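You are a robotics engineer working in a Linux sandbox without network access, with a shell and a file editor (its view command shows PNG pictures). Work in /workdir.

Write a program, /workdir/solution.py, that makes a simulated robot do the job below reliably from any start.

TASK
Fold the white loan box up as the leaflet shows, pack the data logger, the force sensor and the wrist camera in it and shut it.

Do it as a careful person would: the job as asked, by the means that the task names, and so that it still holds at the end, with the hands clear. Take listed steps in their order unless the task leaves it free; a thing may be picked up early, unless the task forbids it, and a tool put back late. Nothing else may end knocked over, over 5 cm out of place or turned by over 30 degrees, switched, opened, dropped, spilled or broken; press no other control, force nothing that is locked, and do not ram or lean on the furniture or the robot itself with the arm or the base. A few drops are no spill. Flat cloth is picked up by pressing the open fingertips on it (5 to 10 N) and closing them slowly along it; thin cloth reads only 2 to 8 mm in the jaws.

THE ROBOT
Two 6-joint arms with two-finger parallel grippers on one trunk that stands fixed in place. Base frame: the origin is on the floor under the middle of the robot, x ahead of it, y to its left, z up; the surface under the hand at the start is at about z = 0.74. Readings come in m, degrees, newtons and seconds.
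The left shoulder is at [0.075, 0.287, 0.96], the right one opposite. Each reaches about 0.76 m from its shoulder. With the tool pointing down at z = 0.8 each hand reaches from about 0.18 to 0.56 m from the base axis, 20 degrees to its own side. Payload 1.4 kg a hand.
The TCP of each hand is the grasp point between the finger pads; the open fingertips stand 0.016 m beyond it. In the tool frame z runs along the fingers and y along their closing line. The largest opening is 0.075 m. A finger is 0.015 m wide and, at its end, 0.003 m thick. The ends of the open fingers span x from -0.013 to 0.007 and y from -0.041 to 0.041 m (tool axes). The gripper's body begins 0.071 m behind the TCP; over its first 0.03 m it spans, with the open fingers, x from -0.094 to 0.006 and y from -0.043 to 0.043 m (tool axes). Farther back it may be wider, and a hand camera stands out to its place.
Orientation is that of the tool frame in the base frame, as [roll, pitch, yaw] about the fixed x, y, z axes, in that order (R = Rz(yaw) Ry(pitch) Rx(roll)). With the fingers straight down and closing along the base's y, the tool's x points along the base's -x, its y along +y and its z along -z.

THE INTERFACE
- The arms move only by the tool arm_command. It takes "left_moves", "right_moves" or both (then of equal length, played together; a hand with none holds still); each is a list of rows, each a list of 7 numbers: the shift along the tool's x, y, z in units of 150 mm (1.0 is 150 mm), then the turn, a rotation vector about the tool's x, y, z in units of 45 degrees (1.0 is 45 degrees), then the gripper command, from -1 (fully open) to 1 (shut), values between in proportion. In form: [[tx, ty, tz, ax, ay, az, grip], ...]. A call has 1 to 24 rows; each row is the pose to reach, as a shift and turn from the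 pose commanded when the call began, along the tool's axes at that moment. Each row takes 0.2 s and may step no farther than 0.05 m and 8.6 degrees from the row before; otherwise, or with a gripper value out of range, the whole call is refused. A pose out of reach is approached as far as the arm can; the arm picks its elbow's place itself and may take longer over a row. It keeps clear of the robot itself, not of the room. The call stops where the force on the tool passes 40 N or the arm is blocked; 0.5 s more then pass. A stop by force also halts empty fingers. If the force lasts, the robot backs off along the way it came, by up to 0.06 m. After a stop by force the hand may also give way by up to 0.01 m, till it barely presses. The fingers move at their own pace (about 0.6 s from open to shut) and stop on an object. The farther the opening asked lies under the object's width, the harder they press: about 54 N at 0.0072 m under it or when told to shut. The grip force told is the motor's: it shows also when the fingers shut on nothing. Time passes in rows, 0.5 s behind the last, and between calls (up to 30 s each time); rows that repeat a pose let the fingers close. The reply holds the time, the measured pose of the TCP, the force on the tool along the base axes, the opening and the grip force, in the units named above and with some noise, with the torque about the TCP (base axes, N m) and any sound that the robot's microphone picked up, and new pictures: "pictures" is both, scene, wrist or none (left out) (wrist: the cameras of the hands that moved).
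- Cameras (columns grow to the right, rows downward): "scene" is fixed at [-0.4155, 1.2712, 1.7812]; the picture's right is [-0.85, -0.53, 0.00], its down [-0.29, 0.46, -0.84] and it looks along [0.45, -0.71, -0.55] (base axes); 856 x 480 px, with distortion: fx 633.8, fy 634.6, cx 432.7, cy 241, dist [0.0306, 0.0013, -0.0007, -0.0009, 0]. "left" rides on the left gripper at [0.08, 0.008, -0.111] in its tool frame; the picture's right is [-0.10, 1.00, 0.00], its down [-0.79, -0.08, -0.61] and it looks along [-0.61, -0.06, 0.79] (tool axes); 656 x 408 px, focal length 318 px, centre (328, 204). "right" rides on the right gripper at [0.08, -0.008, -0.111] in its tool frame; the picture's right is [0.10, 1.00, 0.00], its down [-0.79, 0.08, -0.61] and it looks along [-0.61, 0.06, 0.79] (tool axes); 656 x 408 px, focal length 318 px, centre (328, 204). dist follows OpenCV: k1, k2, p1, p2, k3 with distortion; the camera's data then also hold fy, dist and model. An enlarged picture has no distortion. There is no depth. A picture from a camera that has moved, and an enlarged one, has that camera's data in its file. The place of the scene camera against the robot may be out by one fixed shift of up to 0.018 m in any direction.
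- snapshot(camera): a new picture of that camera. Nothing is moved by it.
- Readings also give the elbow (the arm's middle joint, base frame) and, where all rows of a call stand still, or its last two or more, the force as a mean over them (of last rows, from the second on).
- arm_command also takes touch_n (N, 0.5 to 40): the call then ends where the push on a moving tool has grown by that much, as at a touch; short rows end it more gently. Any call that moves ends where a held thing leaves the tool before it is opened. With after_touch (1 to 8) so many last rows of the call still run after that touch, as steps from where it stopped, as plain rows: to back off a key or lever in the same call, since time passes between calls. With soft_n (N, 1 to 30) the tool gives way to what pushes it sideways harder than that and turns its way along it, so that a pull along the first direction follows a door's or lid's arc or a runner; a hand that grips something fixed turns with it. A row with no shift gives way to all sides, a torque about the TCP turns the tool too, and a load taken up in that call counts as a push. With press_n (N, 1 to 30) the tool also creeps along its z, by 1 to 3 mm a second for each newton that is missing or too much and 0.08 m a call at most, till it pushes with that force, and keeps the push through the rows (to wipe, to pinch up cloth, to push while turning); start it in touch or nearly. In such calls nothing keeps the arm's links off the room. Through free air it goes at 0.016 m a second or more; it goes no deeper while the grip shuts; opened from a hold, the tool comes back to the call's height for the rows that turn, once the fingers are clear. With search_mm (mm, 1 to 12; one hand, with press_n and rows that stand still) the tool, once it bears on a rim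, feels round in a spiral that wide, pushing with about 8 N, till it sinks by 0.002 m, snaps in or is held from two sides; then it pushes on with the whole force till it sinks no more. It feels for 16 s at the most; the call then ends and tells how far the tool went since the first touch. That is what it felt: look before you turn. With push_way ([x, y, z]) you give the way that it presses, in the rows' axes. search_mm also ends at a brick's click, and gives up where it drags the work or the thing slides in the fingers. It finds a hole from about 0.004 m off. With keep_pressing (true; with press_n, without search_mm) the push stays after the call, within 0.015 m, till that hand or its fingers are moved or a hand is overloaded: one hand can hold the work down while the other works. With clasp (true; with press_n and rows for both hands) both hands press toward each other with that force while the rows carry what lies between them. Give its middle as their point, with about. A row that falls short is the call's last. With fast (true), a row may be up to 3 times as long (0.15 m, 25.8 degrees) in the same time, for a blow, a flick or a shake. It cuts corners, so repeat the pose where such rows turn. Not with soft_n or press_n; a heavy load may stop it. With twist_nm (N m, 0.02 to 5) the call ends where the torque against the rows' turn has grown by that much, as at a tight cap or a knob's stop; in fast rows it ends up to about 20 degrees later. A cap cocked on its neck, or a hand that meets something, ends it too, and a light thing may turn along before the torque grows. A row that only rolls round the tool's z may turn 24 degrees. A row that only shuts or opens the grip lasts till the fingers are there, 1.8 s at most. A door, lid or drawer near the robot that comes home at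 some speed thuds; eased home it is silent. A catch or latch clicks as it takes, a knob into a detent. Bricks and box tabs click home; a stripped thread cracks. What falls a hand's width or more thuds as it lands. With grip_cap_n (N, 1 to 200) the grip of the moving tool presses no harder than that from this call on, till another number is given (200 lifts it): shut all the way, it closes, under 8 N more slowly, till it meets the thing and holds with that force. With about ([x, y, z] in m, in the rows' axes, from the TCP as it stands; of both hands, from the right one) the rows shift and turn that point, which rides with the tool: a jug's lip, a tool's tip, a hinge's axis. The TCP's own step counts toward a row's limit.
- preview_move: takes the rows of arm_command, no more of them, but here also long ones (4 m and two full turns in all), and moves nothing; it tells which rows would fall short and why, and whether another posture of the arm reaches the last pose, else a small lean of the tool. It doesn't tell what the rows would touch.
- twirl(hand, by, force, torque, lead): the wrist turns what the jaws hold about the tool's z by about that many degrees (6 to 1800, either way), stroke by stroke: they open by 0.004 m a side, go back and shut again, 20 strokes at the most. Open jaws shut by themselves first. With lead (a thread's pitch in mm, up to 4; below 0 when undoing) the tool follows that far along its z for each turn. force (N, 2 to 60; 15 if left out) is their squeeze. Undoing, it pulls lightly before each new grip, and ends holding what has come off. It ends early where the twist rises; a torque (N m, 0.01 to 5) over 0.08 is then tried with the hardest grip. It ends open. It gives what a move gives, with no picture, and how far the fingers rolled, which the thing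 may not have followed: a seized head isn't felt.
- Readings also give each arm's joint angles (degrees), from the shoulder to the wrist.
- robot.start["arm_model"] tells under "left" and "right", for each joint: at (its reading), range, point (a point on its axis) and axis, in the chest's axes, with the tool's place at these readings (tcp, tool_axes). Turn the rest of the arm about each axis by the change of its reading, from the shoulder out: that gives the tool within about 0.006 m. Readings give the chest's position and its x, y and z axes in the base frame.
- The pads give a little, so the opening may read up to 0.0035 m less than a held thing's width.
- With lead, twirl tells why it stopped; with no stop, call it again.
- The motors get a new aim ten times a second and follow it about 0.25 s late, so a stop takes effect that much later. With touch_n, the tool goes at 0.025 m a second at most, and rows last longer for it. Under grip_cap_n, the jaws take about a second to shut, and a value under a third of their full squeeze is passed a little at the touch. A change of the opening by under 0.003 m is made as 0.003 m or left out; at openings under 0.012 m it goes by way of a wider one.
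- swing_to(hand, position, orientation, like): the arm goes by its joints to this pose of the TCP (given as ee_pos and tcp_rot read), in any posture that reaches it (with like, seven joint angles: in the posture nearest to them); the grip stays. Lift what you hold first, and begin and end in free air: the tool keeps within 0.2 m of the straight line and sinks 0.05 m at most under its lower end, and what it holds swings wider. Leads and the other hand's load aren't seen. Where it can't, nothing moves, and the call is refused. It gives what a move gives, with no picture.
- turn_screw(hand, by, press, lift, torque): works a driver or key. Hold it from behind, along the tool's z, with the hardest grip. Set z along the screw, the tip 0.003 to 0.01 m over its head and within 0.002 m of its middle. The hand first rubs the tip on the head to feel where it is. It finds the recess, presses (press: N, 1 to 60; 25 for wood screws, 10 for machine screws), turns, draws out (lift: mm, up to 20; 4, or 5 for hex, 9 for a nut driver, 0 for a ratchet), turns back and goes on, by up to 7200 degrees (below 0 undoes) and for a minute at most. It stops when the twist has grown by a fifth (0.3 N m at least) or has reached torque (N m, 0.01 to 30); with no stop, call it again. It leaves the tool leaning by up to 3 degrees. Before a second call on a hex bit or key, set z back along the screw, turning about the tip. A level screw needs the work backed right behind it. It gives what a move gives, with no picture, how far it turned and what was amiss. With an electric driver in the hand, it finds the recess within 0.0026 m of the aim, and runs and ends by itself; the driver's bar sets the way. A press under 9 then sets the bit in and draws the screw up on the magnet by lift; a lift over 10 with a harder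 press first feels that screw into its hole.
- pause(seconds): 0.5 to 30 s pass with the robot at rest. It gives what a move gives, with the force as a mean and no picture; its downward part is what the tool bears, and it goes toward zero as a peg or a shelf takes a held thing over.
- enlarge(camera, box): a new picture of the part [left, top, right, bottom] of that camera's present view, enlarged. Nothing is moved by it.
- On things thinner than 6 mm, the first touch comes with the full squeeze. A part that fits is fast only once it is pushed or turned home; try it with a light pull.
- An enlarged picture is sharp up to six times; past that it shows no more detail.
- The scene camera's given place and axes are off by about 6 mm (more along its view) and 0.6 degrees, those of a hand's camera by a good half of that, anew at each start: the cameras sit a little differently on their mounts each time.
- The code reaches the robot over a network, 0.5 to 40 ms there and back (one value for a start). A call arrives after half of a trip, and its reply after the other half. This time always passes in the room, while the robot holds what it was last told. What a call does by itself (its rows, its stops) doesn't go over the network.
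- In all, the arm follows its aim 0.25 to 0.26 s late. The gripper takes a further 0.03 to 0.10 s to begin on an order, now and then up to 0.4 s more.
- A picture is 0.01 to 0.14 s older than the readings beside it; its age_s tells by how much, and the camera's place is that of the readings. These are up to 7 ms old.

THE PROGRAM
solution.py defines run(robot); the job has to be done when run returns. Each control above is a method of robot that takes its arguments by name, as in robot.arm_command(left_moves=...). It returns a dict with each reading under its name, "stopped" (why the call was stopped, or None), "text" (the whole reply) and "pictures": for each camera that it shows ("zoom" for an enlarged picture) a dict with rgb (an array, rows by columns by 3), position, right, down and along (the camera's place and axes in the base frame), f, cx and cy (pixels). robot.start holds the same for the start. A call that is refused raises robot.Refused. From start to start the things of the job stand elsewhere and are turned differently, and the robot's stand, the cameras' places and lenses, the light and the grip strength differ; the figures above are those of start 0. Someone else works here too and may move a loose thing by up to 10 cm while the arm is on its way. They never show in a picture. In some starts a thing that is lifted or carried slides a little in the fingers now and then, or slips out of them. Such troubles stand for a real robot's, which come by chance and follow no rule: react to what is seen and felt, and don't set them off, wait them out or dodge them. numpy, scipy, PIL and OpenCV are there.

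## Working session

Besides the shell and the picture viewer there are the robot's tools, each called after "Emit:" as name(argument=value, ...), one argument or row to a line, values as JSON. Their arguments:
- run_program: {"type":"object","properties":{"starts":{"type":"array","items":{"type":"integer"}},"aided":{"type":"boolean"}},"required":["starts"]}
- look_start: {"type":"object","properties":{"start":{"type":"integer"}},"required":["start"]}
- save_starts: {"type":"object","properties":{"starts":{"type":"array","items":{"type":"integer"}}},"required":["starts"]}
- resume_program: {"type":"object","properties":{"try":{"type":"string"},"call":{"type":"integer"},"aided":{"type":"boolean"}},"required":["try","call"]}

Start 0 reads:
clock: 0.0
left_ee_pos: [0.2606, 0.0849, 0.9833]
left_tcp_rot: [179.7, 0.4, 179.3]
left_contact_force: [0.2, -1.0, 0.4]
left_ft_torque: [-0.03, 0.0, 0.0]
left_opening: 0.0749
left_grip_force: 0.1
left_joint angles: [41.6, 11.7, 0.0, 90.9, 77.3, 90.4, 41.0]
left_elbow: [0.115, 0.2511, 1.2191]
right_ee_pos: [0.3111, -0.2426, 0.9825]
right_tcp_rot: [179.4, 0.0, -179.8]
right_contact_force: [0.5, -0.4, -0.7]
right_ft_torque: [-0.02, 0.03, -0.03]
right_opening: 0.0749
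right_grip_force: 0.0
right_joint angles: [10.8, 6.1, 0.0, 97.5, 76.2, 89.4, 10.5]
right_elbow: [0.1071, -0.2911, 1.222]
chest position: [0.0, 0.0, 0.96]
chest axes: [[1.0, -0.0004, 0.0], [0.0004, 1.0, 0.0], [0.0, 0.0, 1.0]]
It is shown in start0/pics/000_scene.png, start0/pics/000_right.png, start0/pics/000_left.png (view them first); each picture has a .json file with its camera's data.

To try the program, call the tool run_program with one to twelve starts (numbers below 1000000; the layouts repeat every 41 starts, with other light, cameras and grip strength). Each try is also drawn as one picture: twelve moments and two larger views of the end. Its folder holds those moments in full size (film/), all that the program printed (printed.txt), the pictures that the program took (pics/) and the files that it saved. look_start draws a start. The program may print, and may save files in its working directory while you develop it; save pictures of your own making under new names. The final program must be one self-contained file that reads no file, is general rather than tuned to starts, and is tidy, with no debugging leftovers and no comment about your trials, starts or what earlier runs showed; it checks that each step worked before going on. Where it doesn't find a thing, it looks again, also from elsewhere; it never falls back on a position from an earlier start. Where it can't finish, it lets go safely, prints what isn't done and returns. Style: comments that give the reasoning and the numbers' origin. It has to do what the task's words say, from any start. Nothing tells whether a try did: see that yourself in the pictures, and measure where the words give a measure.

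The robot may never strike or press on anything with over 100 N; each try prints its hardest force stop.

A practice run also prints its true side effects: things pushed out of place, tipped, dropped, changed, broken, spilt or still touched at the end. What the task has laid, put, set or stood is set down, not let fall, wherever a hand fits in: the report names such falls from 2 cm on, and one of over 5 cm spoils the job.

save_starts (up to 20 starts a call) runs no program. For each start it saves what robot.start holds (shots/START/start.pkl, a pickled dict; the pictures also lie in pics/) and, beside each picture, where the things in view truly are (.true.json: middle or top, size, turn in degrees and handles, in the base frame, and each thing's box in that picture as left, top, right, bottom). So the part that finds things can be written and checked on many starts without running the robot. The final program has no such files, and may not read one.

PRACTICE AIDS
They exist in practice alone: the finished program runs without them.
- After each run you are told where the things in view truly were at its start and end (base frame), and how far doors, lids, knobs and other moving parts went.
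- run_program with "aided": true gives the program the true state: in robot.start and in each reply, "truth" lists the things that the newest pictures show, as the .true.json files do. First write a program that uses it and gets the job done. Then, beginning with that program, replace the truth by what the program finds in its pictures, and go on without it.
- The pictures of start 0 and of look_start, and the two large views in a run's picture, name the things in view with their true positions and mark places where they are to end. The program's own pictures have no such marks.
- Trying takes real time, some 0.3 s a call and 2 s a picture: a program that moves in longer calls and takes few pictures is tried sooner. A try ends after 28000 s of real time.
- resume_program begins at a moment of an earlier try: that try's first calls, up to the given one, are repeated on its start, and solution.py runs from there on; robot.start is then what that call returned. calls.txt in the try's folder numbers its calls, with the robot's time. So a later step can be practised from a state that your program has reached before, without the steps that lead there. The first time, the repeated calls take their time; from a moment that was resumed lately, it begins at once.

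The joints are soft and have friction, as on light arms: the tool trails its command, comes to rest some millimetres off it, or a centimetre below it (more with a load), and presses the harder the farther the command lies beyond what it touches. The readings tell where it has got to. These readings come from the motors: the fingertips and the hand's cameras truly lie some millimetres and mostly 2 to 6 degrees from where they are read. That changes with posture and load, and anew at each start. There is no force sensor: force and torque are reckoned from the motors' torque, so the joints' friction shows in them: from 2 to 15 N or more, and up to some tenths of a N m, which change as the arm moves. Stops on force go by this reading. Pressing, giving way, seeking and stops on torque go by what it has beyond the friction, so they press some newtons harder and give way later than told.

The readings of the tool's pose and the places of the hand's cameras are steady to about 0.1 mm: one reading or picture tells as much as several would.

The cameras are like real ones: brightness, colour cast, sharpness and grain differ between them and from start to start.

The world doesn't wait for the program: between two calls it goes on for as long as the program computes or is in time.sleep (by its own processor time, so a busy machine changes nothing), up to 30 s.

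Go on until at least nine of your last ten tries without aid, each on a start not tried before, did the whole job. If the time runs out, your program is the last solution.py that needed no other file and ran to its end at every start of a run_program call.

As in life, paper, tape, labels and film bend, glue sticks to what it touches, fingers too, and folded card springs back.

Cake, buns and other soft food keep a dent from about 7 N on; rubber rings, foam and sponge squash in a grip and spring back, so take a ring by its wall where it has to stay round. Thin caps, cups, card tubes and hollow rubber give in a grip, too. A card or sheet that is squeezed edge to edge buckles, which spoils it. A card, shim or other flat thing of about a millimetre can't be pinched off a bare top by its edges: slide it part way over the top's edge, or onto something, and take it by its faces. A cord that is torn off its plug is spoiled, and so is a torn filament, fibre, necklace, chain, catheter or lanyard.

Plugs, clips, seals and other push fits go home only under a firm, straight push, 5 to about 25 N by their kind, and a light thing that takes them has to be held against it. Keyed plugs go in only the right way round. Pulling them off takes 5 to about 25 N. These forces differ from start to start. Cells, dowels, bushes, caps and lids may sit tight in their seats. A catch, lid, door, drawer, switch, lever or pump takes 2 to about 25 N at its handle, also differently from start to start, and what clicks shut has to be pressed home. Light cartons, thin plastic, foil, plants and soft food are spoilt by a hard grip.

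```bash
cd /workdir; ls -laR . | head -50; cat start0/pics/*.json; nproc; free -g; python3 -c "import cv2, scipy, numpy; print(cv2.__version__, scipy.__version__, numpy.__version__)"; pip list 2>/dev/null
```

```text
.:
total 16
drwxr-xr-x  4 agent agent 4096 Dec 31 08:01 .
drwxr-xr-x 22 root  root  4096 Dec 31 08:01 ..
drwxr-xr-x  2 agent agent 4096 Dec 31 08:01 pics
drwxr-xr-x  3 agent agent 4096 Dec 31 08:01 start0

./pics:
total 8
drwxr-xr-x 2 agent agent 4096 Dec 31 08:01 .
drwxr-xr-x 4 agent agent 4096 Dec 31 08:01 ..

./start0:
total 12
drwxr-xr-x 3 agent agent 4096 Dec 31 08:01 .
drwxr-xr-x 4 agent agent 4096 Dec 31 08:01 ..
drwxr-xr-x 2 agent agent 4096 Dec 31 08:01 pics

./start0/pics:
total 1368
drwxr-xr-x 2 agent agent   4096 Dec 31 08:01 .
drwxr-xr-x 3 agent agent   4096 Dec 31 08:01 ..
-rw-r--r-- 1 agent agent    197 Jan  1  1970 000_left.json
-rw-r--r-- 1 agent agent 405145 Jan  1  1970 000_left.png
-rw-r--r-- 1 agent agent    199 Jan  1  1970 000_right.json
-rw-r--r-- 1 agent agent 365345 Jan  1  1970 000_right.png
-rw-r--r-- 1 agent agent    278 Jan  1  1970 000_scene.json
-rw-r--r-- 1 agent agent 602735 Jan  1  1970 000_scene.png
{"position": [0.1799, 0.0928, 1.0944], "right": [0.1088, 0.994, 0.005], "down": [0.7823, -0.0888, 0.6165], "along": [0.6133, -0.0632, -0.7873], "f": 318.1, "cx": 328.0, "cy": 204.0, "age_s": 0.016}{"position": [0.2309, -0.2512, 1.0928], "right": [-0.1016, 0.9948, 0.0101], "down": [0.7872, 0.0742, 0.6123], "along": [0.6083, 0.0702, -0.7906], "f": 318.1, "cx": 328.0, "cy": 204.0, "age_s": 0.038}{"position": [-0.4155, 1.2712, 1.7812], "right": [-0.8456, -0.5339, 0.0], "down": [-0.2931, 0.4643, -0.8358], "along": [0.4462, -0.7067, -0.549], "f": 633.8, "cx": 432.7, "cy": 241.0, "fy": 634.6, "dist": [0.0306, 0.0013, -0.0007, -0.0009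, 0], "model": "radial", "age_s": 0.099}2
               total        used        free      shared  buff/cache   available
Mem:               3           0           3           0           0           3
Swap:              0           0           0
4.12.0 1.16.1 2.3.5
```

View /workdir/start0/pics/000_scene.png

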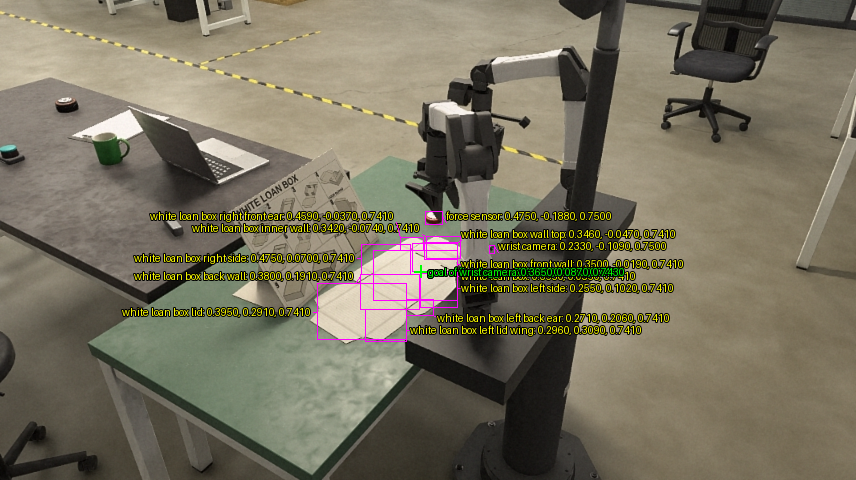

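View /workdir/start0/pics/000_right.png

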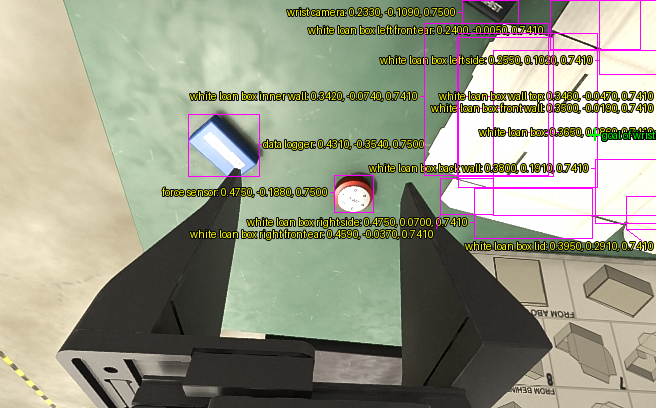

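View /workdir/start0/pics/000_left.png

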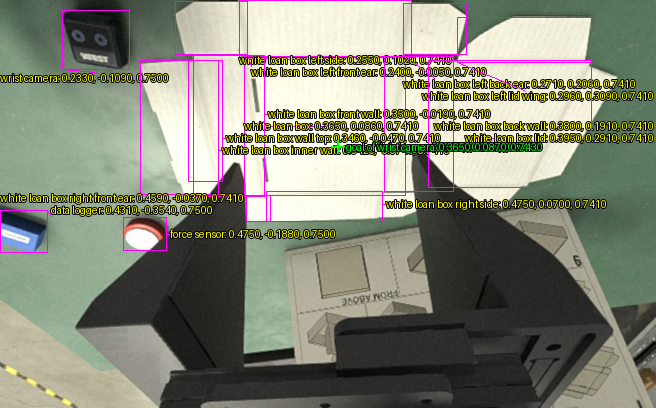

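Emit:
save_starts(
  starts=[0,1,2,3,4,5,6,7,8,9,10,11,12,13,14,15,16,17,18,19],
)

```text
shots/0: start.pkl, pics/000_scene.true.json, pics/000_right.true.json, pics/000_left.true.json
shots/1: start.pkl, pics/000_scene.true.json, pics/000_right.true.json, pics/000_left.true.json
shots/2: start.pkl, pics/000_scene.true.json, pics/000_right.true.json, pics/000_left.true.json
shots/3: start.pkl, pics/000_scene.true.json, pics/000_right.true.json, pics/000_left.true.json
shots/4: start.pkl, pics/000_scene.true.json, pics/000_right.true.json, pics/000_left.true.json
shots/5: start.pkl, pics/000_scene.true.json, pics/000_right.true.json, pics/000_left.true.json
shots/6: start.pkl, pics/000_scene.true.json, pics/000_right.true.json, pics/000_left.true.json
shots/7: start.pkl, pics/000_scene.true.json, pics/000_right.true.json, pics/000_left.true.json
shots/8: start.pkl, pics/000_scene.true.json, pics/000_right.true.json, pics/000_left.true.json
shots/9: start.pkl, pics/000_scene.true.json, pics/000_right.true.json, pics/000_left.true.json
shots/10: start.pkl, pics/000_scene.true.json, pics/000_right.true.json, pics/000_left.true.json
shots/11: start.pkl, pics/000_scene.true.json, pics/000_right.true.json, pics/000_left.true.json
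shots/12: start.pkl, pics/000_scene.true.json, pics/000_right.true.json, pics/000_left.true.json
shots/13: start.pkl, pics/000_scene.true.json, pics/000_right.true.json, pics/000_left.true.json
shots/14: start.pkl, pics/000_scene.true.json, pics/000_right.true.json, pics/000_left.true.json
shots/15: start.pkl, pics/000_scene.true.json, pics/000_right.true.json, pics/000_left.true.json
shots/16: start.pkl, pics/000_scene.true.json, pics/000_right.true.json, pics/000_left.true.json
shots/17: start.pkl, pics/000_scene.true.json, pics/000_right.true.json, pics/000_left.true.json
shots/18: start.pkl, pics/000_scene.true.json, pics/000_right.true.json, pics/000_left.true.json
shots/19: start.pkl, pics/000_scene.true.json, pics/000_right.true.json, pics/000_left.true.json
```

```bash
cd /workdir; ls shots/0 shots/0/pics; cat shots/0/pics/000_left.true.json; echo; cat shots/0/pics/000_scene.true.json; python3 -c "
import pickle
d=pickle.load(open('shots/0/start.pkl','rb'))
for k,v in d.items():
    if k!='pictures': print(k, v)
    else:
        for c,p in v.items(): print(c,{a:(b if a!='rgb' else b.shape) for a,b in p.items()})
"
```

```text
shots/0:
pics
start.pkl

shots/0/pics:
000_left.json
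000_left.png
000_left.true.json
000_right.json
000_right.png
000_right.true.json
000_scene.json
000_scene.png
000_scene.true.json
{"time_s": 0.0, "things": [{"name": "white loan box", "centre": [0.365, 0.086, 0.741], "size": [0.173, 0.163, 0.003], "yaw": -8.0, "tilt": 0, "foot_top_z": [0.74, 0.743], "box": [244, 56, 405, 195]}, {"name": "data logger", "centre": [0.431, -0.354, 0.75], "size": [0.072, 0.044, 0.02], "yaw": 45.0, "tilt": 0, "foot_top_z": [0.74, 0.76], "box": [0, 210, 47, 252]}, {"name": "white loan box inside", "top": [0.365, 0.087, 0.743], "size": [0.146, 0.126], "yaw": -8.0}, {"name": "force sensor", "centre": [0.475, -0.188, 0.75], "size": [0.052, 0.052, 0.02], "yaw": -117.0, "tilt": 0, "foot_top_z": [0.74, 0.76], "box": [123, 217, 166, 250]}, {"name": "wrist camera", "centre": [0.233, -0.109, 0.75], "size": [0.042, 0.042, 0.021], "yaw": 72.0, "tilt": 0, "foot_top_z": [0.74, 0.761], "box": [62, 10, 129, 69]}, {"name": "white loan box left side", "centre": [0.255, 0.102, 0.741], "moves": "turns", "axis": [0.14, 0.99, 0.0], "pivot": [0.279, 0.098, 0.741], "now": 0.0, "shut_open": [90.0, 0.0], "box": [239, 0, 411, 57]}, {"name": "white loan box left front ear", "centre": [0.24, -0.005, 0.741], "handles": [[0.246, -0.028, 0.741]], "moves": "turns", "axis": [-0.99, 0.14, 0.0], "pivot": [0.243, 0.025, 0.741], "now": -0.0, "shut_open": [90.0, 0.0], "box": [175, 1, 247, 54]}, {"name": "white loan box left back ear", "centre": [0.271, 0.206, 0.741], "handles": [[0.283, 0.226, 0.741]], "moves": "turns", "axis": [0.99, -0.14, 0.0], "pivot": [0.266, 0.179, 0.741], "now": 0.0, "shut_open": [90.0, 0.0], "box": [403, 3, 466, 54]}, {"name": "white loan box front wall", "centre": [0.35, -0.019, 0.741], "moves": "turns", "axis": [-0.99, 0.14, 0.0], "pivot": [0.353, 0.005,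 0.741], "now": -0.0, "shut_open": [90.0, 0.0], "box": [193, 55, 264, 196]}, {"name": "white loan box back wall", "centre": [0.38, 0.191, 0.741], "moves": "turns", "axis": [0.99, -0.14, 0.0], "pivot": [0.377, 0.167, 0.741], "now": -0.0, "shut_open": [90.0, 0.0], "box": [384, 56, 453, 191]}, {"name": "white loan box wall top", "centre": [0.346, -0.047, 0.741], "moves": "turns", "axis": [-0.99, 0.14, 0.0], "pivot": [0.346, -0.043, 0.741], "now": -0.0, "shut_open": [90.0, 0.0], "box": [188, 60, 222, 181]}, {"name": "white loan box inner wall", "centre": [0.342, -0.074, 0.741], "handles": [[0.339, -0.09, 0.741]], "moves": "turns", "axis": [-0.99, 0.14, 0.0], "pivot": [0.345, -0.05, 0.741], "now": 0.0, "shut_open": [90.0, 0.0], "box": [140, 60, 218, 194]}, {"name": "white loan box right side", "centre": [0.475, 0.07, 0.741], "moves": "turns", "axis": [-0.14, -0.99, 0.0], "pivot": [0.451, 0.073, 0.741], "now": 0.0, "shut_open": [90.0, 0.0], "box": [266, 191, 382, 221]}, {"name": "white loan box left lid wing", "centre": [0.296, 0.309, 0.741], "handles": [[0.283, 0.322, 0.741]], "moves": "turns", "axis": [0.14, 0.99, 0.0], "pivot": [0.314, 0.303, 0.741], "now": 0.0, "shut_open": [90.0, 0.0], "box": [457, 17, 591, 62]}, {"name": "white loan box right front ear", "centre": [0.459, -0.037, 0.741], "handles": [[0.452, -0.058, 0.741]], "moves": "turns", "axis": [-0.99, 0.14, 0.0], "pivot": [0.464, -0.008, 0.741], "now": -0.0, "shut_open": [90.0, 0.0], "box": [246, 195, 270, 221]}, {"name": "white loan box lid", "centre": [0.395, 0.291, 0.741], "moves": "turns", "axis": [0.99, -0.14, 0.0], "pivot": [0.384, 0.215, 0.741], "now": 0.0, "shut_open": [90.0, 0.0], "box": [428, 60, 591, 187]}]}
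{"time_s": 0.0, "things": [{"name": "white loan box", "centre": [0.365, 0.086, 0.741], "size": [0.173, 0.163, 0.003], "yaw": -8.0, "tilt": 0, "foot_top_z": [0.74, 0.743], "box": [373, 250, 457, 300]}, {"name": "data logger", "centre": [0.431, -0.354, 0.75], "size": [0.072, 0.044, 0.02], "yaw": 45.0, "tilt": 0, "foot_top_z": [0.74, 0.76]}, {"name": "white loan box inside", "top": [0.365, 0.087, 0.743], "size": [0.146, 0.126], "yaw": -8.0}, {"name": "force sensor", "centre": [0.475, -0.188, 0.75], "size": [0.052, 0.052, 0.02], "yaw": -117.0, "tilt": 0, "foot_top_z": [0.74, 0.76], "box": [425, 211, 442, 224]}, {"name": "wrist camera", "centre": [0.233, -0.109, 0.75], "size": [0.042, 0.042, 0.021], "yaw": 72.0, "tilt": 0, "foot_top_z": [0.74, 0.761], "box": [489, 245, 494, 253]}, {"name": "white loan box left side", "centre": [0.255, 0.102, 0.741], "moves": "turns", "axis": [0.14, 0.99, 0.0], "pivot": [0.279, 0.098, 0.741], "now": 0.0, "shut_open": [90.0, 0.0], "box": [420, 273, 457, 307]}, {"name": "white loan box left front ear", "centre": [0.24, -0.005, 0.741], "handles": [[0.246, -0.028, 0.741]], "moves": "turns", "axis": [-0.99, 0.14, 0.0], "pivot": [0.243, 0.025, 0.741], "now": -0.0, "shut_open": [90.0, 0.0]}, {"name": "white loan box left back ear", "centre": [0.271, 0.206, 0.741], "handles": [[0.283, 0.226, 0.741]], "moves": "turns", "axis": [0.99, -0.14, 0.0], "pivot": [0.266, 0.179, 0.741], "now": 0.0, "shut_open": [90.0, 0.0], "box": [406, 299, 433, 315]}, {"name": "white loan box front wall", "centre": [0.35, -0.019, 0.741], "moves": "turns", "axis": [-0.99, 0.14, 0.0], "pivot": [0.353, 0.005, 0.741], "now": -0.0, "shut_open": [90.0, 0.0], "box": [412, 243, 457, 271]}, {"name": "white loan box back wall", "centre": [0.38, 0.191, 0.741], "moves": "turns", "axis":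 [0.99, -0.14, 0.0], "pivot": [0.377, 0.167, 0.741], "now": -0.0, "shut_open": [90.0, 0.0], "box": [360, 274, 419, 309]}, {"name": "white loan box wall top", "centre": [0.346, -0.047, 0.741], "moves": "turns", "axis": [-0.99, 0.14, 0.0], "pivot": [0.346, -0.043, 0.741], "now": -0.0, "shut_open": [90.0, 0.0], "box": [424, 242, 457, 259]}, {"name": "white loan box inner wall", "centre": [0.342, -0.074, 0.741], "handles": [[0.339, -0.09, 0.741]], "moves": "turns", "axis": [-0.99, 0.14, 0.0], "pivot": [0.345, -0.05, 0.741], "now": 0.0, "shut_open": [90.0, 0.0], "box": [426, 236, 460, 258]}, {"name": "white loan box right side", "centre": [0.475, 0.07, 0.741], "moves": "turns", "axis": [-0.14, -0.99, 0.0], "pivot": [0.451, 0.073, 0.741], "now": 0.0, "shut_open": [90.0, 0.0], "box": [361, 244, 410, 274]}, {"name": "white loan box left lid wing", "centre": [0.296, 0.309, 0.741], "handles": [[0.283, 0.322, 0.741]], "moves": "turns", "axis": [0.14, 0.99, 0.0], "pivot": [0.314, 0.303, 0.741], "now": 0.0, "shut_open": [90.0, 0.0], "box": [365, 309, 406, 341]}, {"name": "white loan box right front ear", "centre": [0.459, -0.037, 0.741], "handles": [[0.452, -0.058, 0.741]], "moves": "turns", "axis": [-0.99, 0.14, 0.0], "pivot": [0.464, -0.008, 0.741], "now": -0.0, "shut_open": [90.0, 0.0], "box": [400, 237, 423, 250]}, {"name": "white loan box lid", "centre": [0.395, 0.291, 0.741], "moves": "turns", "axis": [0.99, -0.14, 0.0], "pivot": [0.384, 0.215, 0.741], "now": 0.0, "shut_open": [90.0, 0.0], "box": [317, 283, 406, 339]}]}stopped None
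text clock: 0.0
left_ee_pos: [0.2606, 0.0849, 0.9833]
left_tcp_rot: [179.7, 0.4, 179.3]
left_contact_force: [0.2, -1.0, 0.4]
left_ft_torque: [-0.03, 0.0, 0.0]
left_opening: 0.0749
left_grip_force: 0.1
left_joint angles: [41.6, 11.7, 0.0, 90.9, 77.3, 90.4, 41.0]
left_elbow: [0.115, 0.2511, 1.2191]
right_ee_pos: [0.3111, -0.2426, 0.9825]
right_tcp_rot: [179.4, 0.0, -179.8]
right_contact_force: [0.5, -0.4, -0.7]
right_ft_torque: [-0.02, 0.03, -0.03]
right_opening: 0.0749
right_grip_force: 0.0
right_joint angles: [10.8, 6.1, 0.0, 97.5, 76.2, 89.4, 10.5]
right_elbow: [0.1071, -0.2911, 1.222]
chest position: [0.0, 0.0, 0.96]
chest axes: [[1.0, -0.0004, 0.0], [0.0004, 1.0, 0.0], [0.0, 0.0, 1.0]]
clock 0.0
left_ee_pos [0.2606, 0.0849, 0.9833]
left_tcp_rot [179.7, 0.4, 179.3]
left_contact_force [0.2, -1.0, 0.4]
left_ft_torque [-0.03, 0.0, 0.0]
left_opening 0.0749
left_grip_force 0.1
left_joint angles [41.6, 11.7, 0.0, 90.9, 77.3, 90.4, 41.0]
left_elbow [0.115, 0.2511, 1.2191]
right_ee_pos [0.3111, -0.2426, 0.9825]
right_tcp_rot [179.4, 0.0, -179.8]
right_contact_force [0.5, -0.4, -0.7]
right_ft_torque [-0.02, 0.03, -0.03]
right_opening 0.0749
right_grip_force 0.0
right_joint angles [10.8, 6.1, 0.0, 97.5, 76.2, 89.4, 10.5]
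right_elbow [0.1071, -0.2911, 1.222]
chest position [0.0, 0.0, 0.96]
chest axes [[1.0, -0.0004, 0.0], [0.0004, 1.0, 0.0], [0.0, 0.0, 1.0]]
scene {'position': array([-0.4155,  1.2712,  1.7812]), 'right': array([-0.8456, -0.5339,  0.    ]), 'down': array([-0.2931,  0.4643, -0.8358]), 'along': array([ 0.4462, -0.7067, -0.549 ]), 'f': 633.8, 'cx': 432.7, 'cy': 241.0, 'fy': 634.6, 'dist': array([ 0.0306,  0.0013, -0.0007, -0.0009,  0.    ]), 'model': 'radial', 'age_s': 0.099, 'rgb': (480, 856, 3)}
right {'position': array([ 0.2309, -0.2512,  1.0928]), 'right': array([-0.1016,  0.9948,  0.0101]), 'down': array([0.7872, 0.0742, 0.6123]), 'along': array([ 0.6083,  0.0702, -0.7906]), 'f': 318.1, 'cx': 328.0, 'cy': 204.0, 'age_s': 0.038, 'rgb': (408, 656, 3)}
left {'position': array([0.1799, 0.0928, 1.0944]), 'right': array([0.1088, 0.994 , 0.005 ]), 'down': array([ 0.7823, -0.0888,  0.6165]), 'along': array([ 0.6133, -0.0632, -0.7873]), 'f': 318.1, 'cx': 328.0, 'cy': 204.0, 'age_s': 0.016, 'rgb': (408, 656, 3)}
arm_model {'left': {'at': [41.62, 11.68, 0.0, 90.89, 77.34, 90.45, 40.98], 'range': [[-148.0, 173.0], [-88.0, 118.0], [0.0, 0.0], [2.0, 175.0], [-88.0, 88.0], [2.0, 178.0], [-118.0, 118.0]], 'point': [[0.06, 0.3, -0.0409], [0.0749, 0.2867, 0.0], [0.0749, 0.2867, 0.0], [0.1149, 0.2512, 0.2585], [0.3034, 0.0837, 0.2638], [0.3331, 0.0574, 0.1899], [0.3038, 0.0838, 0.1545]], 'axis': [[0.0, 0.0, -1.0], [0.6641, 0.7476, 0.0], [0.0, 0.0, 0.0], [0.6641, 0.7476, 0.0], [0.6641, 0.7476, 0.0], [0.7476, -0.6641, 0.0017], [-0.0064, -0.0047, 1.0]], 'slides': [False, False, False, False, False, False, False], 'tcp': [0.2606, 0.0849, 0.0232], 'tool_axes': [[-0.9999, 0.0112, -0.0064], [0.0111, 0.9999, 0.0048], [0.0064, 0.0047, -1.0]]}, 'right': {'at': [10.76, 6.14, 0.0, 97.53, 76.24, 89.42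, 10.52], 'range': [[-148.0, 173.0], [-88.0, 118.0], [0.0, 0.0], [2.0, 175.0], [-88.0, 88.0], [2.0, 178.0], [-118.0, 118.0]], 'point': [[0.06, -0.3, -0.0409], [0.0796, -0.2962, 0.0], [0.0796, -0.2962, 0.0], [0.1074, -0.291, 0.2625], [0.3552, -0.2439, 0.2629], [0.3941, -0.2365, 0.189], [0.3553, -0.2435, 0.1536]], 'axis': [[0.0, 0.0, 1.0], [-0.1867, 0.9824, 0.0], [0.0, 0.0, 0.0], [-0.1867, 0.9824, 0.0], [-0.1867, 0.9824, 0.0], [-0.9824, -0.1867, -0.0016], [-0.0003, 0.0103, -0.9999]], 'slides': [False, False, False, False, False, False, False], 'tcp': [0.3113, -0.2423, 0.0226], 'tool_axes': [[-1.0, -0.0043, 0.0003], [-0.0043, 0.9999, 0.0103], [-0.0003, 0.0103, -0.9999]]}}
```

View /workdir/shots/0/pics/000_scene.png

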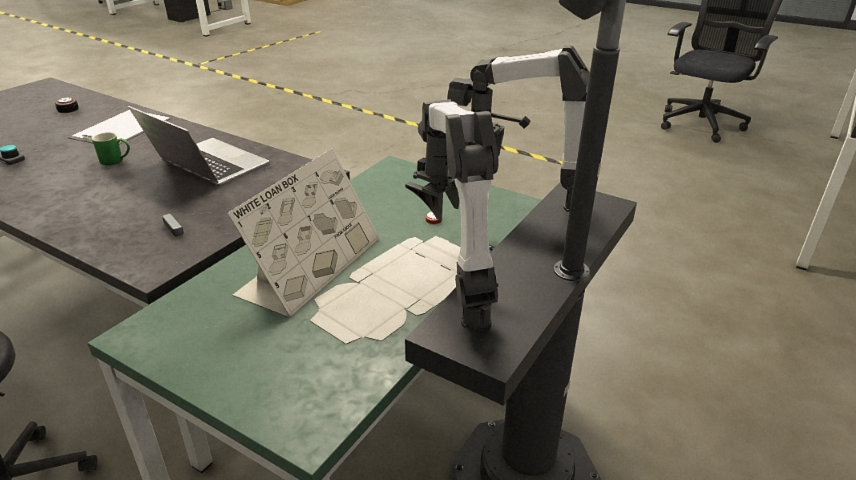

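```bash
cd /workdir; python3 -c "
import json,pickle
for s in range(20):
    T={}
    for c in ['scene','left','right']:
        for t in json.load(open(f'shots/{s}/pics/000_{c}.true.json'))['things']:
            T[t['name']]=t
    d=pickle.load(open(f'shots/{s}/start.pkl','rb'))
    b=T['white loan box']
    print(s,'box',b['centre'],b['size'],b['yaw'],'|',*[(n[:6],T[n]['centre'][:2],T[n]['yaw']) for n in ['data logger','force sensor','wrist camera'] if n in T], [n for n in T if not n.startswith('white loan') and n not in ['data logger','force sensor','wrist camera']])
    print('    ',d['left_ee_pos'],d['right_ee_pos'],d['pictures']['scene']['position'], [T[n]['size'] for n in ['data logger','force sensor','wrist camera'] if n in T])
"
python3 -c "
from PIL import Image
W=Image.new('RGB',(4*428,5*240))
for s in range(20):
    W.paste(Image.open(f'/workdir/shots/{s}/pics/000_scene.png').resize((428,240),Image.LANCZOS),((s%4)*428,(s//4)*240))
W.save('/tmp/m.png')
"
```

```text
0 box [0.365, 0.086, 0.741] [0.173, 0.163, 0.003] -8.0 | ('data l', [0.431, -0.354], 45.0) ('force ', [0.475, -0.188], -117.0) ('wrist ', [0.233, -0.109], 72.0) []
     [0.2606, 0.0849, 0.9833] [0.3111, -0.2426, 0.9825] [-0.4155  1.2712  1.7812] [[0.072, 0.044, 0.02], [0.052, 0.052, 0.02], [0.042, 0.042, 0.021]]
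1 box [0.384, 0.042, 0.741] [0.173, 0.163, 0.003] 10.0 | ('data l', [0.271, -0.183], -36.0) ('force ', [0.234, -0.091], 24.0) ('wrist ', [0.461, -0.238], 112.0) []
     [0.2702, 0.0368, 0.9514] [0.347, -0.3172, 0.9496] [0.0475 1.3363 1.7713] [[0.072, 0.044, 0.02], [0.052, 0.052, 0.02], [0.042, 0.042, 0.021]]
2 box [0.373, 0.348, 0.741] [0.173, 0.163, 0.003] -12.0 | ('data l', [0.347, 0.073], 48.0) ('force ', [0.468, 0.044], 91.0) ('wrist ', [0.472, -0.083], 159.0) []
     [0.3247, 0.2767, 0.9504] [0.3041, -0.385, 0.9742] [0.1574 1.379  2.1361] [[0.072, 0.044, 0.02], [0.052, 0.052, 0.02], [0.042, 0.042, 0.021]]
3 box [0.526, 0.044, 0.741] [0.173, 0.163, 0.003] 28.0 | ('data l', [0.763, -0.241], -121.0) ('force ', [0.64, -0.189], -62.0) ('wrist ', [0.544, -0.261], 53.0) []
     [0.2715, 0.0326, 0.9515] [0.3139, -0.2376, 1.0125] [ 0.5428 -0.6999  1.3739] [[0.072, 0.044, 0.02], [0.052, 0.052, 0.02], [0.042, 0.042, 0.021]]
4 box [0.369, 0.035, 0.741] [0.173, 0.163, 0.003] 4.0 | ('data l', [0.492, -0.329], -32.0) ('force ', [0.393, -0.226], -33.0) ('wrist ', [0.626, -0.217], 170.0) []
     [0.3244, 0.0695, 0.9527] [0.3192, -0.2323, 1.0098] [0.0267 0.9744 1.4799] [[0.072, 0.044, 0.02], [0.052, 0.052, 0.02], [0.042, 0.042, 0.021]]
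5 box [0.465, 0.242, 0.741] [0.173, 0.163, 0.003] -25.0 | ('data l', [0.517, -0.022], -61.0) ('force ', [0.662, -0.059], 44.0) ('wrist ', [0.58, -0.136], -119.0) []
     [0.3372, 0.203, 0.9517] [0.2777, -0.442, 0.9925] [0.4153 0.7798 1.6094] [[0.072, 0.044, 0.02], [0.052, 0.052, 0.02], [0.042, 0.042, 0.021]]
6 box [0.425, 0.177, 0.741] [0.173, 0.163, 0.003] 41.0 | ('data l', [0.309, -0.086], 27.0) ('force ', [0.409, -0.065], -141.0) ('wrist ', [0.447, -0.187], 98.0) []
     [0.3107, 0.1156, 0.9986] [0.3469, -0.1861, 0.951] [0.2538 0.7997 1.371 ] [[0.072, 0.044, 0.02], [0.052, 0.052, 0.02], [0.042, 0.042, 0.021]]
7 box [0.417, 0.23, 0.741] [0.173, 0.163, 0.003] 22.0 | ('data l', [0.548, -0.026], -18.0) ('force ', [0.464, -0.225], -74.0) ('wrist ', [0.409, -0.051], 137.0) []
     [0.3359, 0.2058, 0.9511] [0.28, -0.4297, 0.9753] [ 0.2427 -0.4902  1.6645] [[0.072, 0.044, 0.02], [0.052, 0.052, 0.02], [0.042, 0.042, 0.021]]
8 box [0.507, 0.116, 0.741] [0.173, 0.163, 0.003] 6.0 | ('data l', [0.607, -0.229], 130.0) ('force ', [0.408, -0.131], 100.0) ('wrist ', [0.518, -0.332], 178.0) []
     [0.2582, 0.0807, 1.0088] [0.3217, -0.228, 1.0127] [0.3894 0.7928 1.3568] [[0.072, 0.044, 0.02], [0.052, 0.052, 0.02], [0.042, 0.042, 0.021]]
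9 box [0.484, 0.068, 0.741] [0.173, 0.163, 0.003] 18.0 | ('data l', [0.39, -0.378], 43.0) ('force ', [0.535, -0.212], -125.0) ('wrist ', [0.522, -0.326], -38.0) []
     [0.3247, 0.0744, 0.951] [0.3794, -0.2312, 0.9496] [ 0.1349 -1.0579  1.6335] [[0.072, 0.044, 0.02], [0.052, 0.052, 0.02], [0.042, 0.042, 0.021]]
10 box [0.287, 0.099, 0.741] [0.173, 0.163, 0.003] -9.0 | ('data l', [0.437, -0.15], -83.0) ('force ', [0.328, -0.154], -56.0) ('wrist ', [0.406, -0.232], 101.0) []
     [0.3237, 0.0696, 0.9542] [0.3201, -0.2298, 1.0002] [ 0.2305 -0.8063  1.6868] [[0.072, 0.044, 0.02], [0.052, 0.052, 0.02], [0.042, 0.042, 0.021]]
11 box [0.49, 0.206, 0.741] [0.173, 0.163, 0.003] 6.0 | ('data l', [0.663, -0.059], 112.0) ('force ', [0.263, -0.268], 162.0) ('wrist ', [0.435, -0.169], -111.0) []
     [0.2577, 0.0834, 1.0047] [0.3125, -0.1104, 0.9516] [0.1418 0.7962 1.5453] [[0.072, 0.044, 0.02], [0.052, 0.052, 0.02], [0.042, 0.042, 0.021]]
12 box [0.437, 0.106, 0.741] [0.173, 0.163, 0.003] 33.0 | ('data l', [0.402, -0.279], -90.0) ('force ', [0.655, -0.183], -57.0) ('wrist ', [0.501, -0.199], -70.0) []
     [0.324, 0.0829, 0.9509] [0.3293, -0.216, 0.9961] [ 0.2136 -0.7016  1.3737] [[0.072, 0.044, 0.02], [0.052, 0.052, 0.02], [0.042, 0.042, 0.021]]
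13 box [0.467, 0.077, 0.741] [0.173, 0.163, 0.003] -30.0 | ('data l', [0.575, -0.201], 58.0) ('force ', [0.459, -0.167], 18.0) ('wrist ', [0.487, -0.296], -9.0) []
     [0.262, 0.0676, 0.9782] [0.3341, -0.2079, 0.9499] [0.1794 0.6486 1.4593] [[0.072, 0.044, 0.02], [0.052, 0.052, 0.02], [0.042, 0.042, 0.021]]
14 box [0.368, 0.145, 0.741] [0.173, 0.163, 0.003] -7.0 | ('data l', [0.601, -0.116], -40.0) ('force ', [0.465, -0.204], 94.0) ('wrist ', [0.356, -0.151], -87.0) []
     [0.2495, 0.1087, 1.0172] [0.2582, -0.4648, 0.9861] [0.2208 0.7571 1.4493] [[0.072, 0.044, 0.02], [0.052, 0.052, 0.02], [0.042, 0.042, 0.021]]
15 box [0.468, 0.182, 0.741] [0.173, 0.163, 0.003] 28.0 | ('data l', [0.451, -0.239], 45.0) ('force ', [0.454, -0.039], 74.0) ('wrist ', [0.678, -0.127], 48.0) []
     [0.3457, 0.1917, 0.9511] [0.3353, -0.5111, 0.9534] [-0.1212  1.0003  1.5763] [[0.072, 0.044, 0.02], [0.052, 0.052, 0.02], [0.042, 0.042, 0.021]]
16 box [0.334, 0.103, 0.741] [0.173, 0.163, 0.003] 10.0 | ('data l', [0.529, -0.105], -102.0) ('force ', [0.498, -0.236], 10.0) ('wrist ', [0.345, -0.191], 170.0) []
     [0.2604, 0.0865, 1.0161] [0.3003, -0.1438, 1.0023] [0.1146 0.7767 1.3391] [[0.072, 0.044, 0.02], [0.052, 0.052, 0.02], [0.042, 0.042, 0.021]]
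17 box [0.524, 0.213, 0.741] [0.173, 0.163, 0.003] 18.0 | ('data l', [0.629, -0.033], 16.0) ('force ', [0.532, -0.195], 83.0) ('wrist ', [0.452, -0.002], 159.0) []
     [0.2894, 0.1681, 1.0141] [0.2796, -0.4347, 0.9687] [0.1227 1.0444 1.6921] [[0.072, 0.044, 0.02], [0.052, 0.052, 0.02], [0.042, 0.042, 0.021]]
18 box [0.426, 0.17, 0.741] [0.173, 0.163, 0.003] 39.0 | ('data l', [0.327, -0.103], -145.0) ('force ', [0.486, -0.186], 58.0) ('wrist ', [0.237, -0.16], -135.0) []
     [0.3504, 0.179, 0.9511] [0.3126, -0.115, 0.951] [0.0722 0.8753 1.3495] [[0.072, 0.044, 0.02], [0.052, 0.052, 0.02], [0.042, 0.042, 0.021]]
19 box [0.392, 0.133, 0.741] [0.173, 0.163, 0.003] 162.0 | ('data l', [0.295, -0.381], 129.0) ('force ', [0.412, -0.36], 136.0) ('wrist ', [0.245, -0.225], 30.0) []
     [0.2721, 0.0153, 0.9531] [0.3175, -0.2336, 0.9507] [0.2943 0.7024 1.4222] [[0.072, 0.044, 0.02], [0.052, 0.052, 0.02], [0.042, 0.042, 0.021]]
```

View /tmp/m.png

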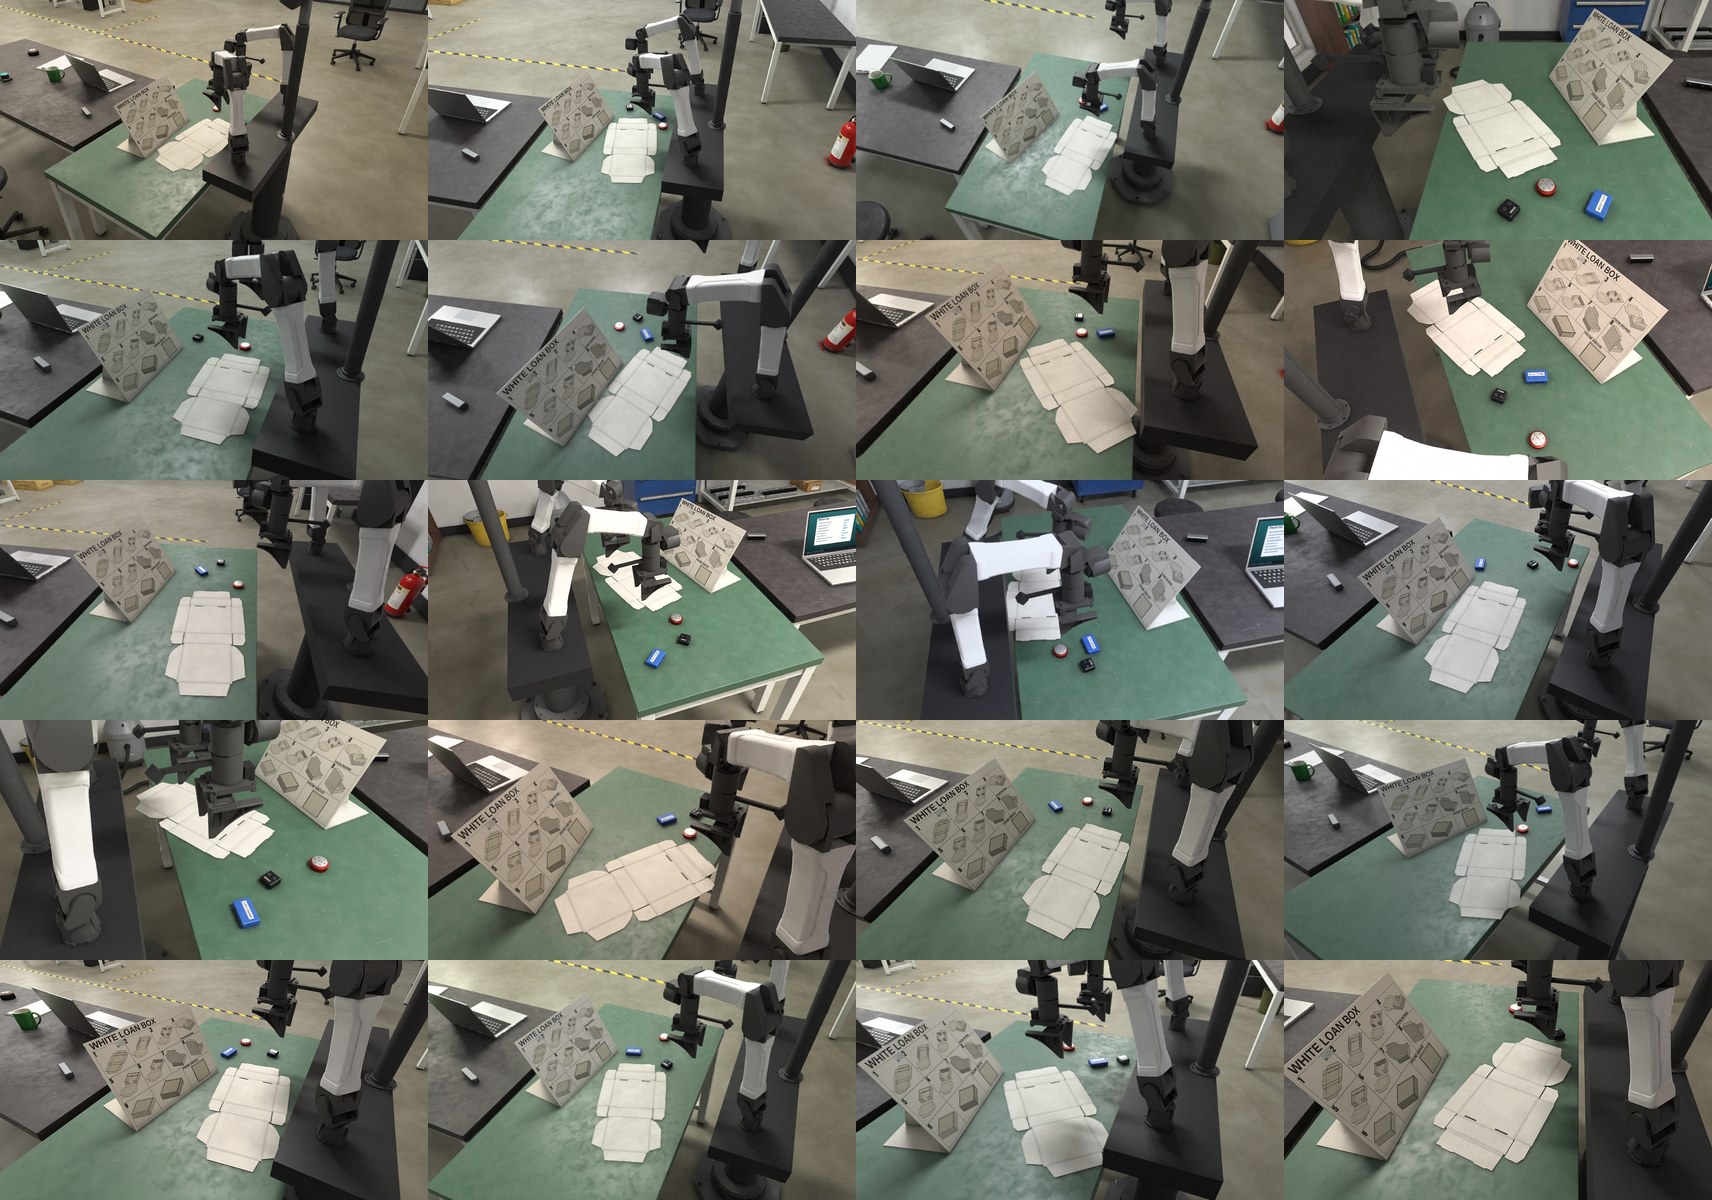

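Emit:
save_starts(
  starts=[20,21,22,23,24,25,26,27,28,29,30,31,32,33,34,35,36,37,38,39],
)

```text
shots/20: start.pkl, pics/000_scene.true.json, pics/000_right.true.json, pics/000_left.true.json
shots/21: start.pkl, pics/000_scene.true.json, pics/000_right.true.json, pics/000_left.true.json
shots/22: start.pkl, pics/000_scene.true.json, pics/000_right.true.json, pics/000_left.true.json
shots/23: start.pkl, pics/000_scene.true.json, pics/000_right.true.json, pics/000_left.true.json
shots/24: start.pkl, pics/000_scene.true.json, pics/000_right.true.json, pics/000_left.true.json
shots/25: start.pkl, pics/000_scene.true.json, pics/000_right.true.json, pics/000_left.true.json
shots/26: start.pkl, pics/000_scene.true.json, pics/000_right.true.json, pics/000_left.true.json
shots/27: start.pkl, pics/000_scene.true.json, pics/000_right.true.json, pics/000_left.true.json
shots/28: start.pkl, pics/000_scene.true.json, pics/000_right.true.json, pics/000_left.true.json
shots/29: start.pkl, pics/000_scene.true.json, pics/000_right.true.json, pics/000_left.true.json
shots/30: start.pkl, pics/000_scene.true.json, pics/000_right.true.json, pics/000_left.true.json
shots/31: start.pkl, pics/000_scene.true.json, pics/000_right.true.json, pics/000_left.true.json
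shots/32: start.pkl, pics/000_scene.true.json, pics/000_right.true.json, pics/000_left.true.json
shots/33: start.pkl, pics/000_scene.true.json, pics/000_right.true.json, pics/000_left.true.json
shots/34: start.pkl, pics/000_scene.true.json, pics/000_right.true.json, pics/000_left.true.json
shots/35: start.pkl, pics/000_scene.true.json, pics/000_right.true.json, pics/000_left.true.json
shots/36: start.pkl, pics/000_scene.true.json, pics/000_right.true.json, pics/000_left.true.json
shots/37: start.pkl, pics/000_scene.true.json, pics/000_right.true.json, pics/000_left.true.json
shots/38: start.pkl, pics/000_scene.true.json, pics/000_right.true.json, pics/000_left.true.json
shots/39: start.pkl, pics/000_scene.true.json, pics/000_right.true.json, pics/000_left.true.json
```

Emit:
save_starts(
  starts=[40,41,42,60],
)

```text
shots/40: start.pkl, pics/000_scene.true.json, pics/000_right.true.json, pics/000_left.true.json
shots/41: start.pkl, pics/000_scene.true.json, pics/000_right.true.json, pics/000_left.true.json
shots/42: start.pkl, pics/000_scene.true.json, pics/000_right.true.json, pics/000_left.true.json
shots/60: start.pkl, pics/000_scene.true.json, pics/000_right.true.json, pics/000_left.true.json
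```

```bash
cd /workdir; cat > solution.py <<'E'
import numpy as np, json
def run(robot):
    print([m for m in dir(robot) if not m.startswith('_')])
    print(json.dumps(robot.start.get('truth')))
    for box in ([510,0,790,290],[520,10,690,130],[600,50,790,170],[520,80,690,200],[580,120,770,250],[310,140,570,370],[310,150,480,260],[400,250,570,365],[410,340,680,460]):
        r=robot.enlarge(camera='scene',box=box)
        print(r['text'], r['pictures']['zoom']['rgb'].shape)
E
```

```text
(no output)
```

Emit:
run_program(
  starts=[3],
  aided=true,
)

```text
start 3: the program ran to its end; ended at 0 s after 9 calls; force stops 0; side effects: none; picture: runs/004_start3/film.png
truly, at the start (base frame, m): white loan box middle [0.526, 0.044, 0.741], turned 28.0 degrees; data logger middle [0.763, -0.241, 0.75], turned -121.0 degrees; white loan box inside top [0.525, 0.045, 0.743], turned 28.0 degrees; force sensor middle [0.64, -0.189, 0.75], turned -62.0 degrees; wrist camera middle [0.544, -0.261, 0.75], turned 53.0 degrees; white loan box left back ear middle [0.378, 0.085, 0.741], turned to 0.0 degrees (shut 90.0, open 0.0); white loan box left side middle [0.428, -0.009, 0.741], turned to 0.0 degrees (shut 90.0, open 0.0); white loan box left lid wing middle [0.338, 0.182, 0.741], turned to 0.0 degrees (shut 90.0, open 0.0); white loan box back wall middle [0.476, 0.137, 0.741], turned to -0.0 degrees (shut 90.0, open 0.0); white loan box left front ear middle [0.478, -0.103, 0.741], turned to -0.0 degrees (shut 90.0, open 0.0); white loan box lid middle [0.428, 0.227, 0.741], turned to 0.0 degrees (shut 90.0, open 0.0); white loan box lid flap middle [0.383, 0.312, 0.741], turned to 0.0 degrees (shut 90.0, open 0.0); white loan box front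 wall middle [0.576, -0.05, 0.741], turned to -0.0 degrees (shut 90.0, open 0.0); white loan box wall top middle [0.589, -0.075, 0.741], turned to -0.0 degrees (shut 90.0, open 0.0); white loan box right back ear middle [0.574, 0.189, 0.741], turned to 0.0 degrees (shut 90.0, open 0.0); white loan box right lid wing middle [0.516, 0.277, 0.741], turned to 0.0 degrees (shut 90.0, open 0.0)
truly, at the end (base frame, m): white loan box middle [0.526, 0.044, 0.741], turned 28.0 degrees; data logger middle [0.763, -0.241, 0.75], turned -121.0 degrees; white loan box inside top [0.525, 0.045, 0.743], turned 28.0 degrees; force sensor middle [0.64, -0.189, 0.75], turned -62.0 degrees; wrist camera middle [0.544, -0.261, 0.75], turned 53.0 degrees; white loan box left back ear middle [0.378, 0.085, 0.741], turned to 0.0 degrees (shut 90.0, open 0.0); white loan box left side middle [0.428, -0.009, 0.741], turned to 0.0 degrees (shut 90.0, open 0.0); white loan box left lid wing middle [0.338, 0.182, 0.741], turned to 0.0 degrees (shut 90.0, open 0.0); white loan box back wall middle [0.476, 0.137, 0.741], turned to -0.0 degrees (shut 90.0, open 0.0); white loan box left front ear middle [0.478, -0.103, 0.741], turned to -0.0 degrees (shut 90.0, open 0.0); white loan box lid middle [0.428, 0.227, 0.741], turned to 0.0 degrees (shut 90.0, open 0.0); white loan box lid flap middle [0.383, 0.312, 0.741], turned to 0.0 degrees (shut 90.0, open 0.0); white loan box front wall middle [0.576, -0.05, 0.741], turned to -0.0 degrees (shut 90.0, open 0.0); white loan box wall top middle [0.589, -0.075, 0.741], turned to -0.0 degrees (shut 90.0, open 0.0); white loan box right back ear middle [0.574, 0.189, 0.741], turned to 0.0 degrees (shut 90.0, open 0.0); white loan box right lid wing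 middle [0.516, 0.277, 0.741], turned to 0.0 degrees (shut 90.0, open 0.0)
truly, parts that move: white loan box left back ear turns from 90 (shut) to 0 (open) degrees: 0 at the start, 0 to 0 on the way, 0 at the end; white loan box left side turns from 90 (shut) to 0 (open) degrees: 0 at the start, 0 to 0 on the way, 0 at the end; white loan box left lid wing turns from 90 (shut) to 0 (open) degrees: 0 at the start, 0 to 0 on the way, 0 at the end; white loan box back wall turns from 90 (shut) to 0 (open) degrees: -0 at the start, -0 to -0 on the way, -0 at the end; white loan box left front ear turns from 90 (shut) to 0 (open) degrees: -0 at the start, -0 to -0 on the way, -0 at the end; white loan box lid turns from 90 (shut) to 0 (open) degrees: 0 at the start, 0 to 0 on the way, 0 at the end; white loan box lid flap turns from 90 (shut) to 0 (open) degrees: 0 at the start, 0 to 0 on the way, 0 at the end; white loan box front wall turns from 90 (shut) to 0 (open) degrees: -0 at the start, -0 to -0 on the way, -0 at the end
8, 0.0], "pivot": [0.449, 0.003, 0.741], "now": 0.0, "shut_open": [90.0, 0.0]}, {"name": "white loan box left lid wing", "centre": [0.338, 0.182, 0.741], "handles": [[0.32, 0.185, 0.741]], "moves": "turns", "axis": [-0.47, 0.88, 0.0], "pivot": [0.356, 0.188, 0.741], "now": 0.0, "shut_open": [90.0, 0.0]}, {"name": "white loan box back wall", "centre": [0.476, 0.137, 0.741], "moves": "turns", "axis": [0.88, 0.47, 0.0], "pivot": [0.487, 0.116, 0.741], "now": -0.0, "shut_open": [90.0, 0.0]}, {"name": "white loan box left front ear", "centre": [0.478, -0.103, 0.741], "handles": [[0.498, -0.119, 0.741]], "moves": "turns", "axis": [-0.88, -0.47, 0.0], "pivot": [0.464, -0.078, 0.741], "now": -0.0, "shut_open": [90.0, 0.0]}, {"name": "white loan box lid",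 "centre": [0.428, 0.227, 0.741], "moves": "turns", "axis": [0.88, 0.47, 0.0], "pivot": [0.464, 0.159, 0.741], "now": 0.0, "shut_open": [90.0, 0.0]}, {"name": "white loan box lid flap", "centre": [0.383, 0.312, 0.741], "handles": [[0.377, 0.323, 0.741]], "moves": "turns", "axis": [0.88, 0.47, 0.0], "pivot": [0.392, 0.294, 0.741], "now": 0.0, "shut_open": [90.0, 0.0]}, {"name": "white loan box front wall", "centre": [0.576, -0.05, 0.741], "moves": "turns", "axis": [-0.88, -0.47, 0.0], "pivot": [0.564, -0.028, 0.741], "now": -0.0, "shut_open": [90.0, 0.0]}, {"name": "white loan box wall top", "centre": [0.589, -0.075, 0.741], "moves": "turns", "axis": [-0.88, -0.47, 0.0], "pivot": [0.587, -0.072, 0.741], "now": -0.0, "shut_open": [90.0, 0.0]}, {"name": "white loan box right back ear", "centre": [0.574, 0.189, 0.741], "handles": [[0.56, 0.206, 0.741]], "moves": "turns", "axis": [0.88, 0.47, 0.0], "pivot": [0.587, 0.165, 0.741], "now": 0.0, "shut_open": [90.0, 0.0]}, {"name": "white loan box right lid wing", "centre": [0.516, 0.277, 0.741], "handles": [[0.523, 0.293, 0.741]], "moves": "turns", "axis": [0.47, -0.88, 0.0], "pivot": [0.5, 0.265, 0.741], "now": 0.0, "shut_open": [90.0, 0.0]}]
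1.66 times; it has an f, cx and cy of its own (479, 856, 3)
4.02 times; it has an f, cx and cy of its own (479, 856, 3)
4.00 times; it has an f, cx and cy of its own (479, 856, 3)
4.00 times; it has an f, cx and cy of its own (479, 856, 3)
3.70 times; it has an f, cx and cy of its own (479, 856, 3)
2.09 times; it has an f, cx and cy of its own (479, 856, 3)
4.37 times; it has an f, cx and cy of its own (479, 856, 3)
4.17 times; it has an f, cx and cy of its own (479, 856, 3)
3.18 times; it has an f, cx and cy of its own (479, 856, 3)
```

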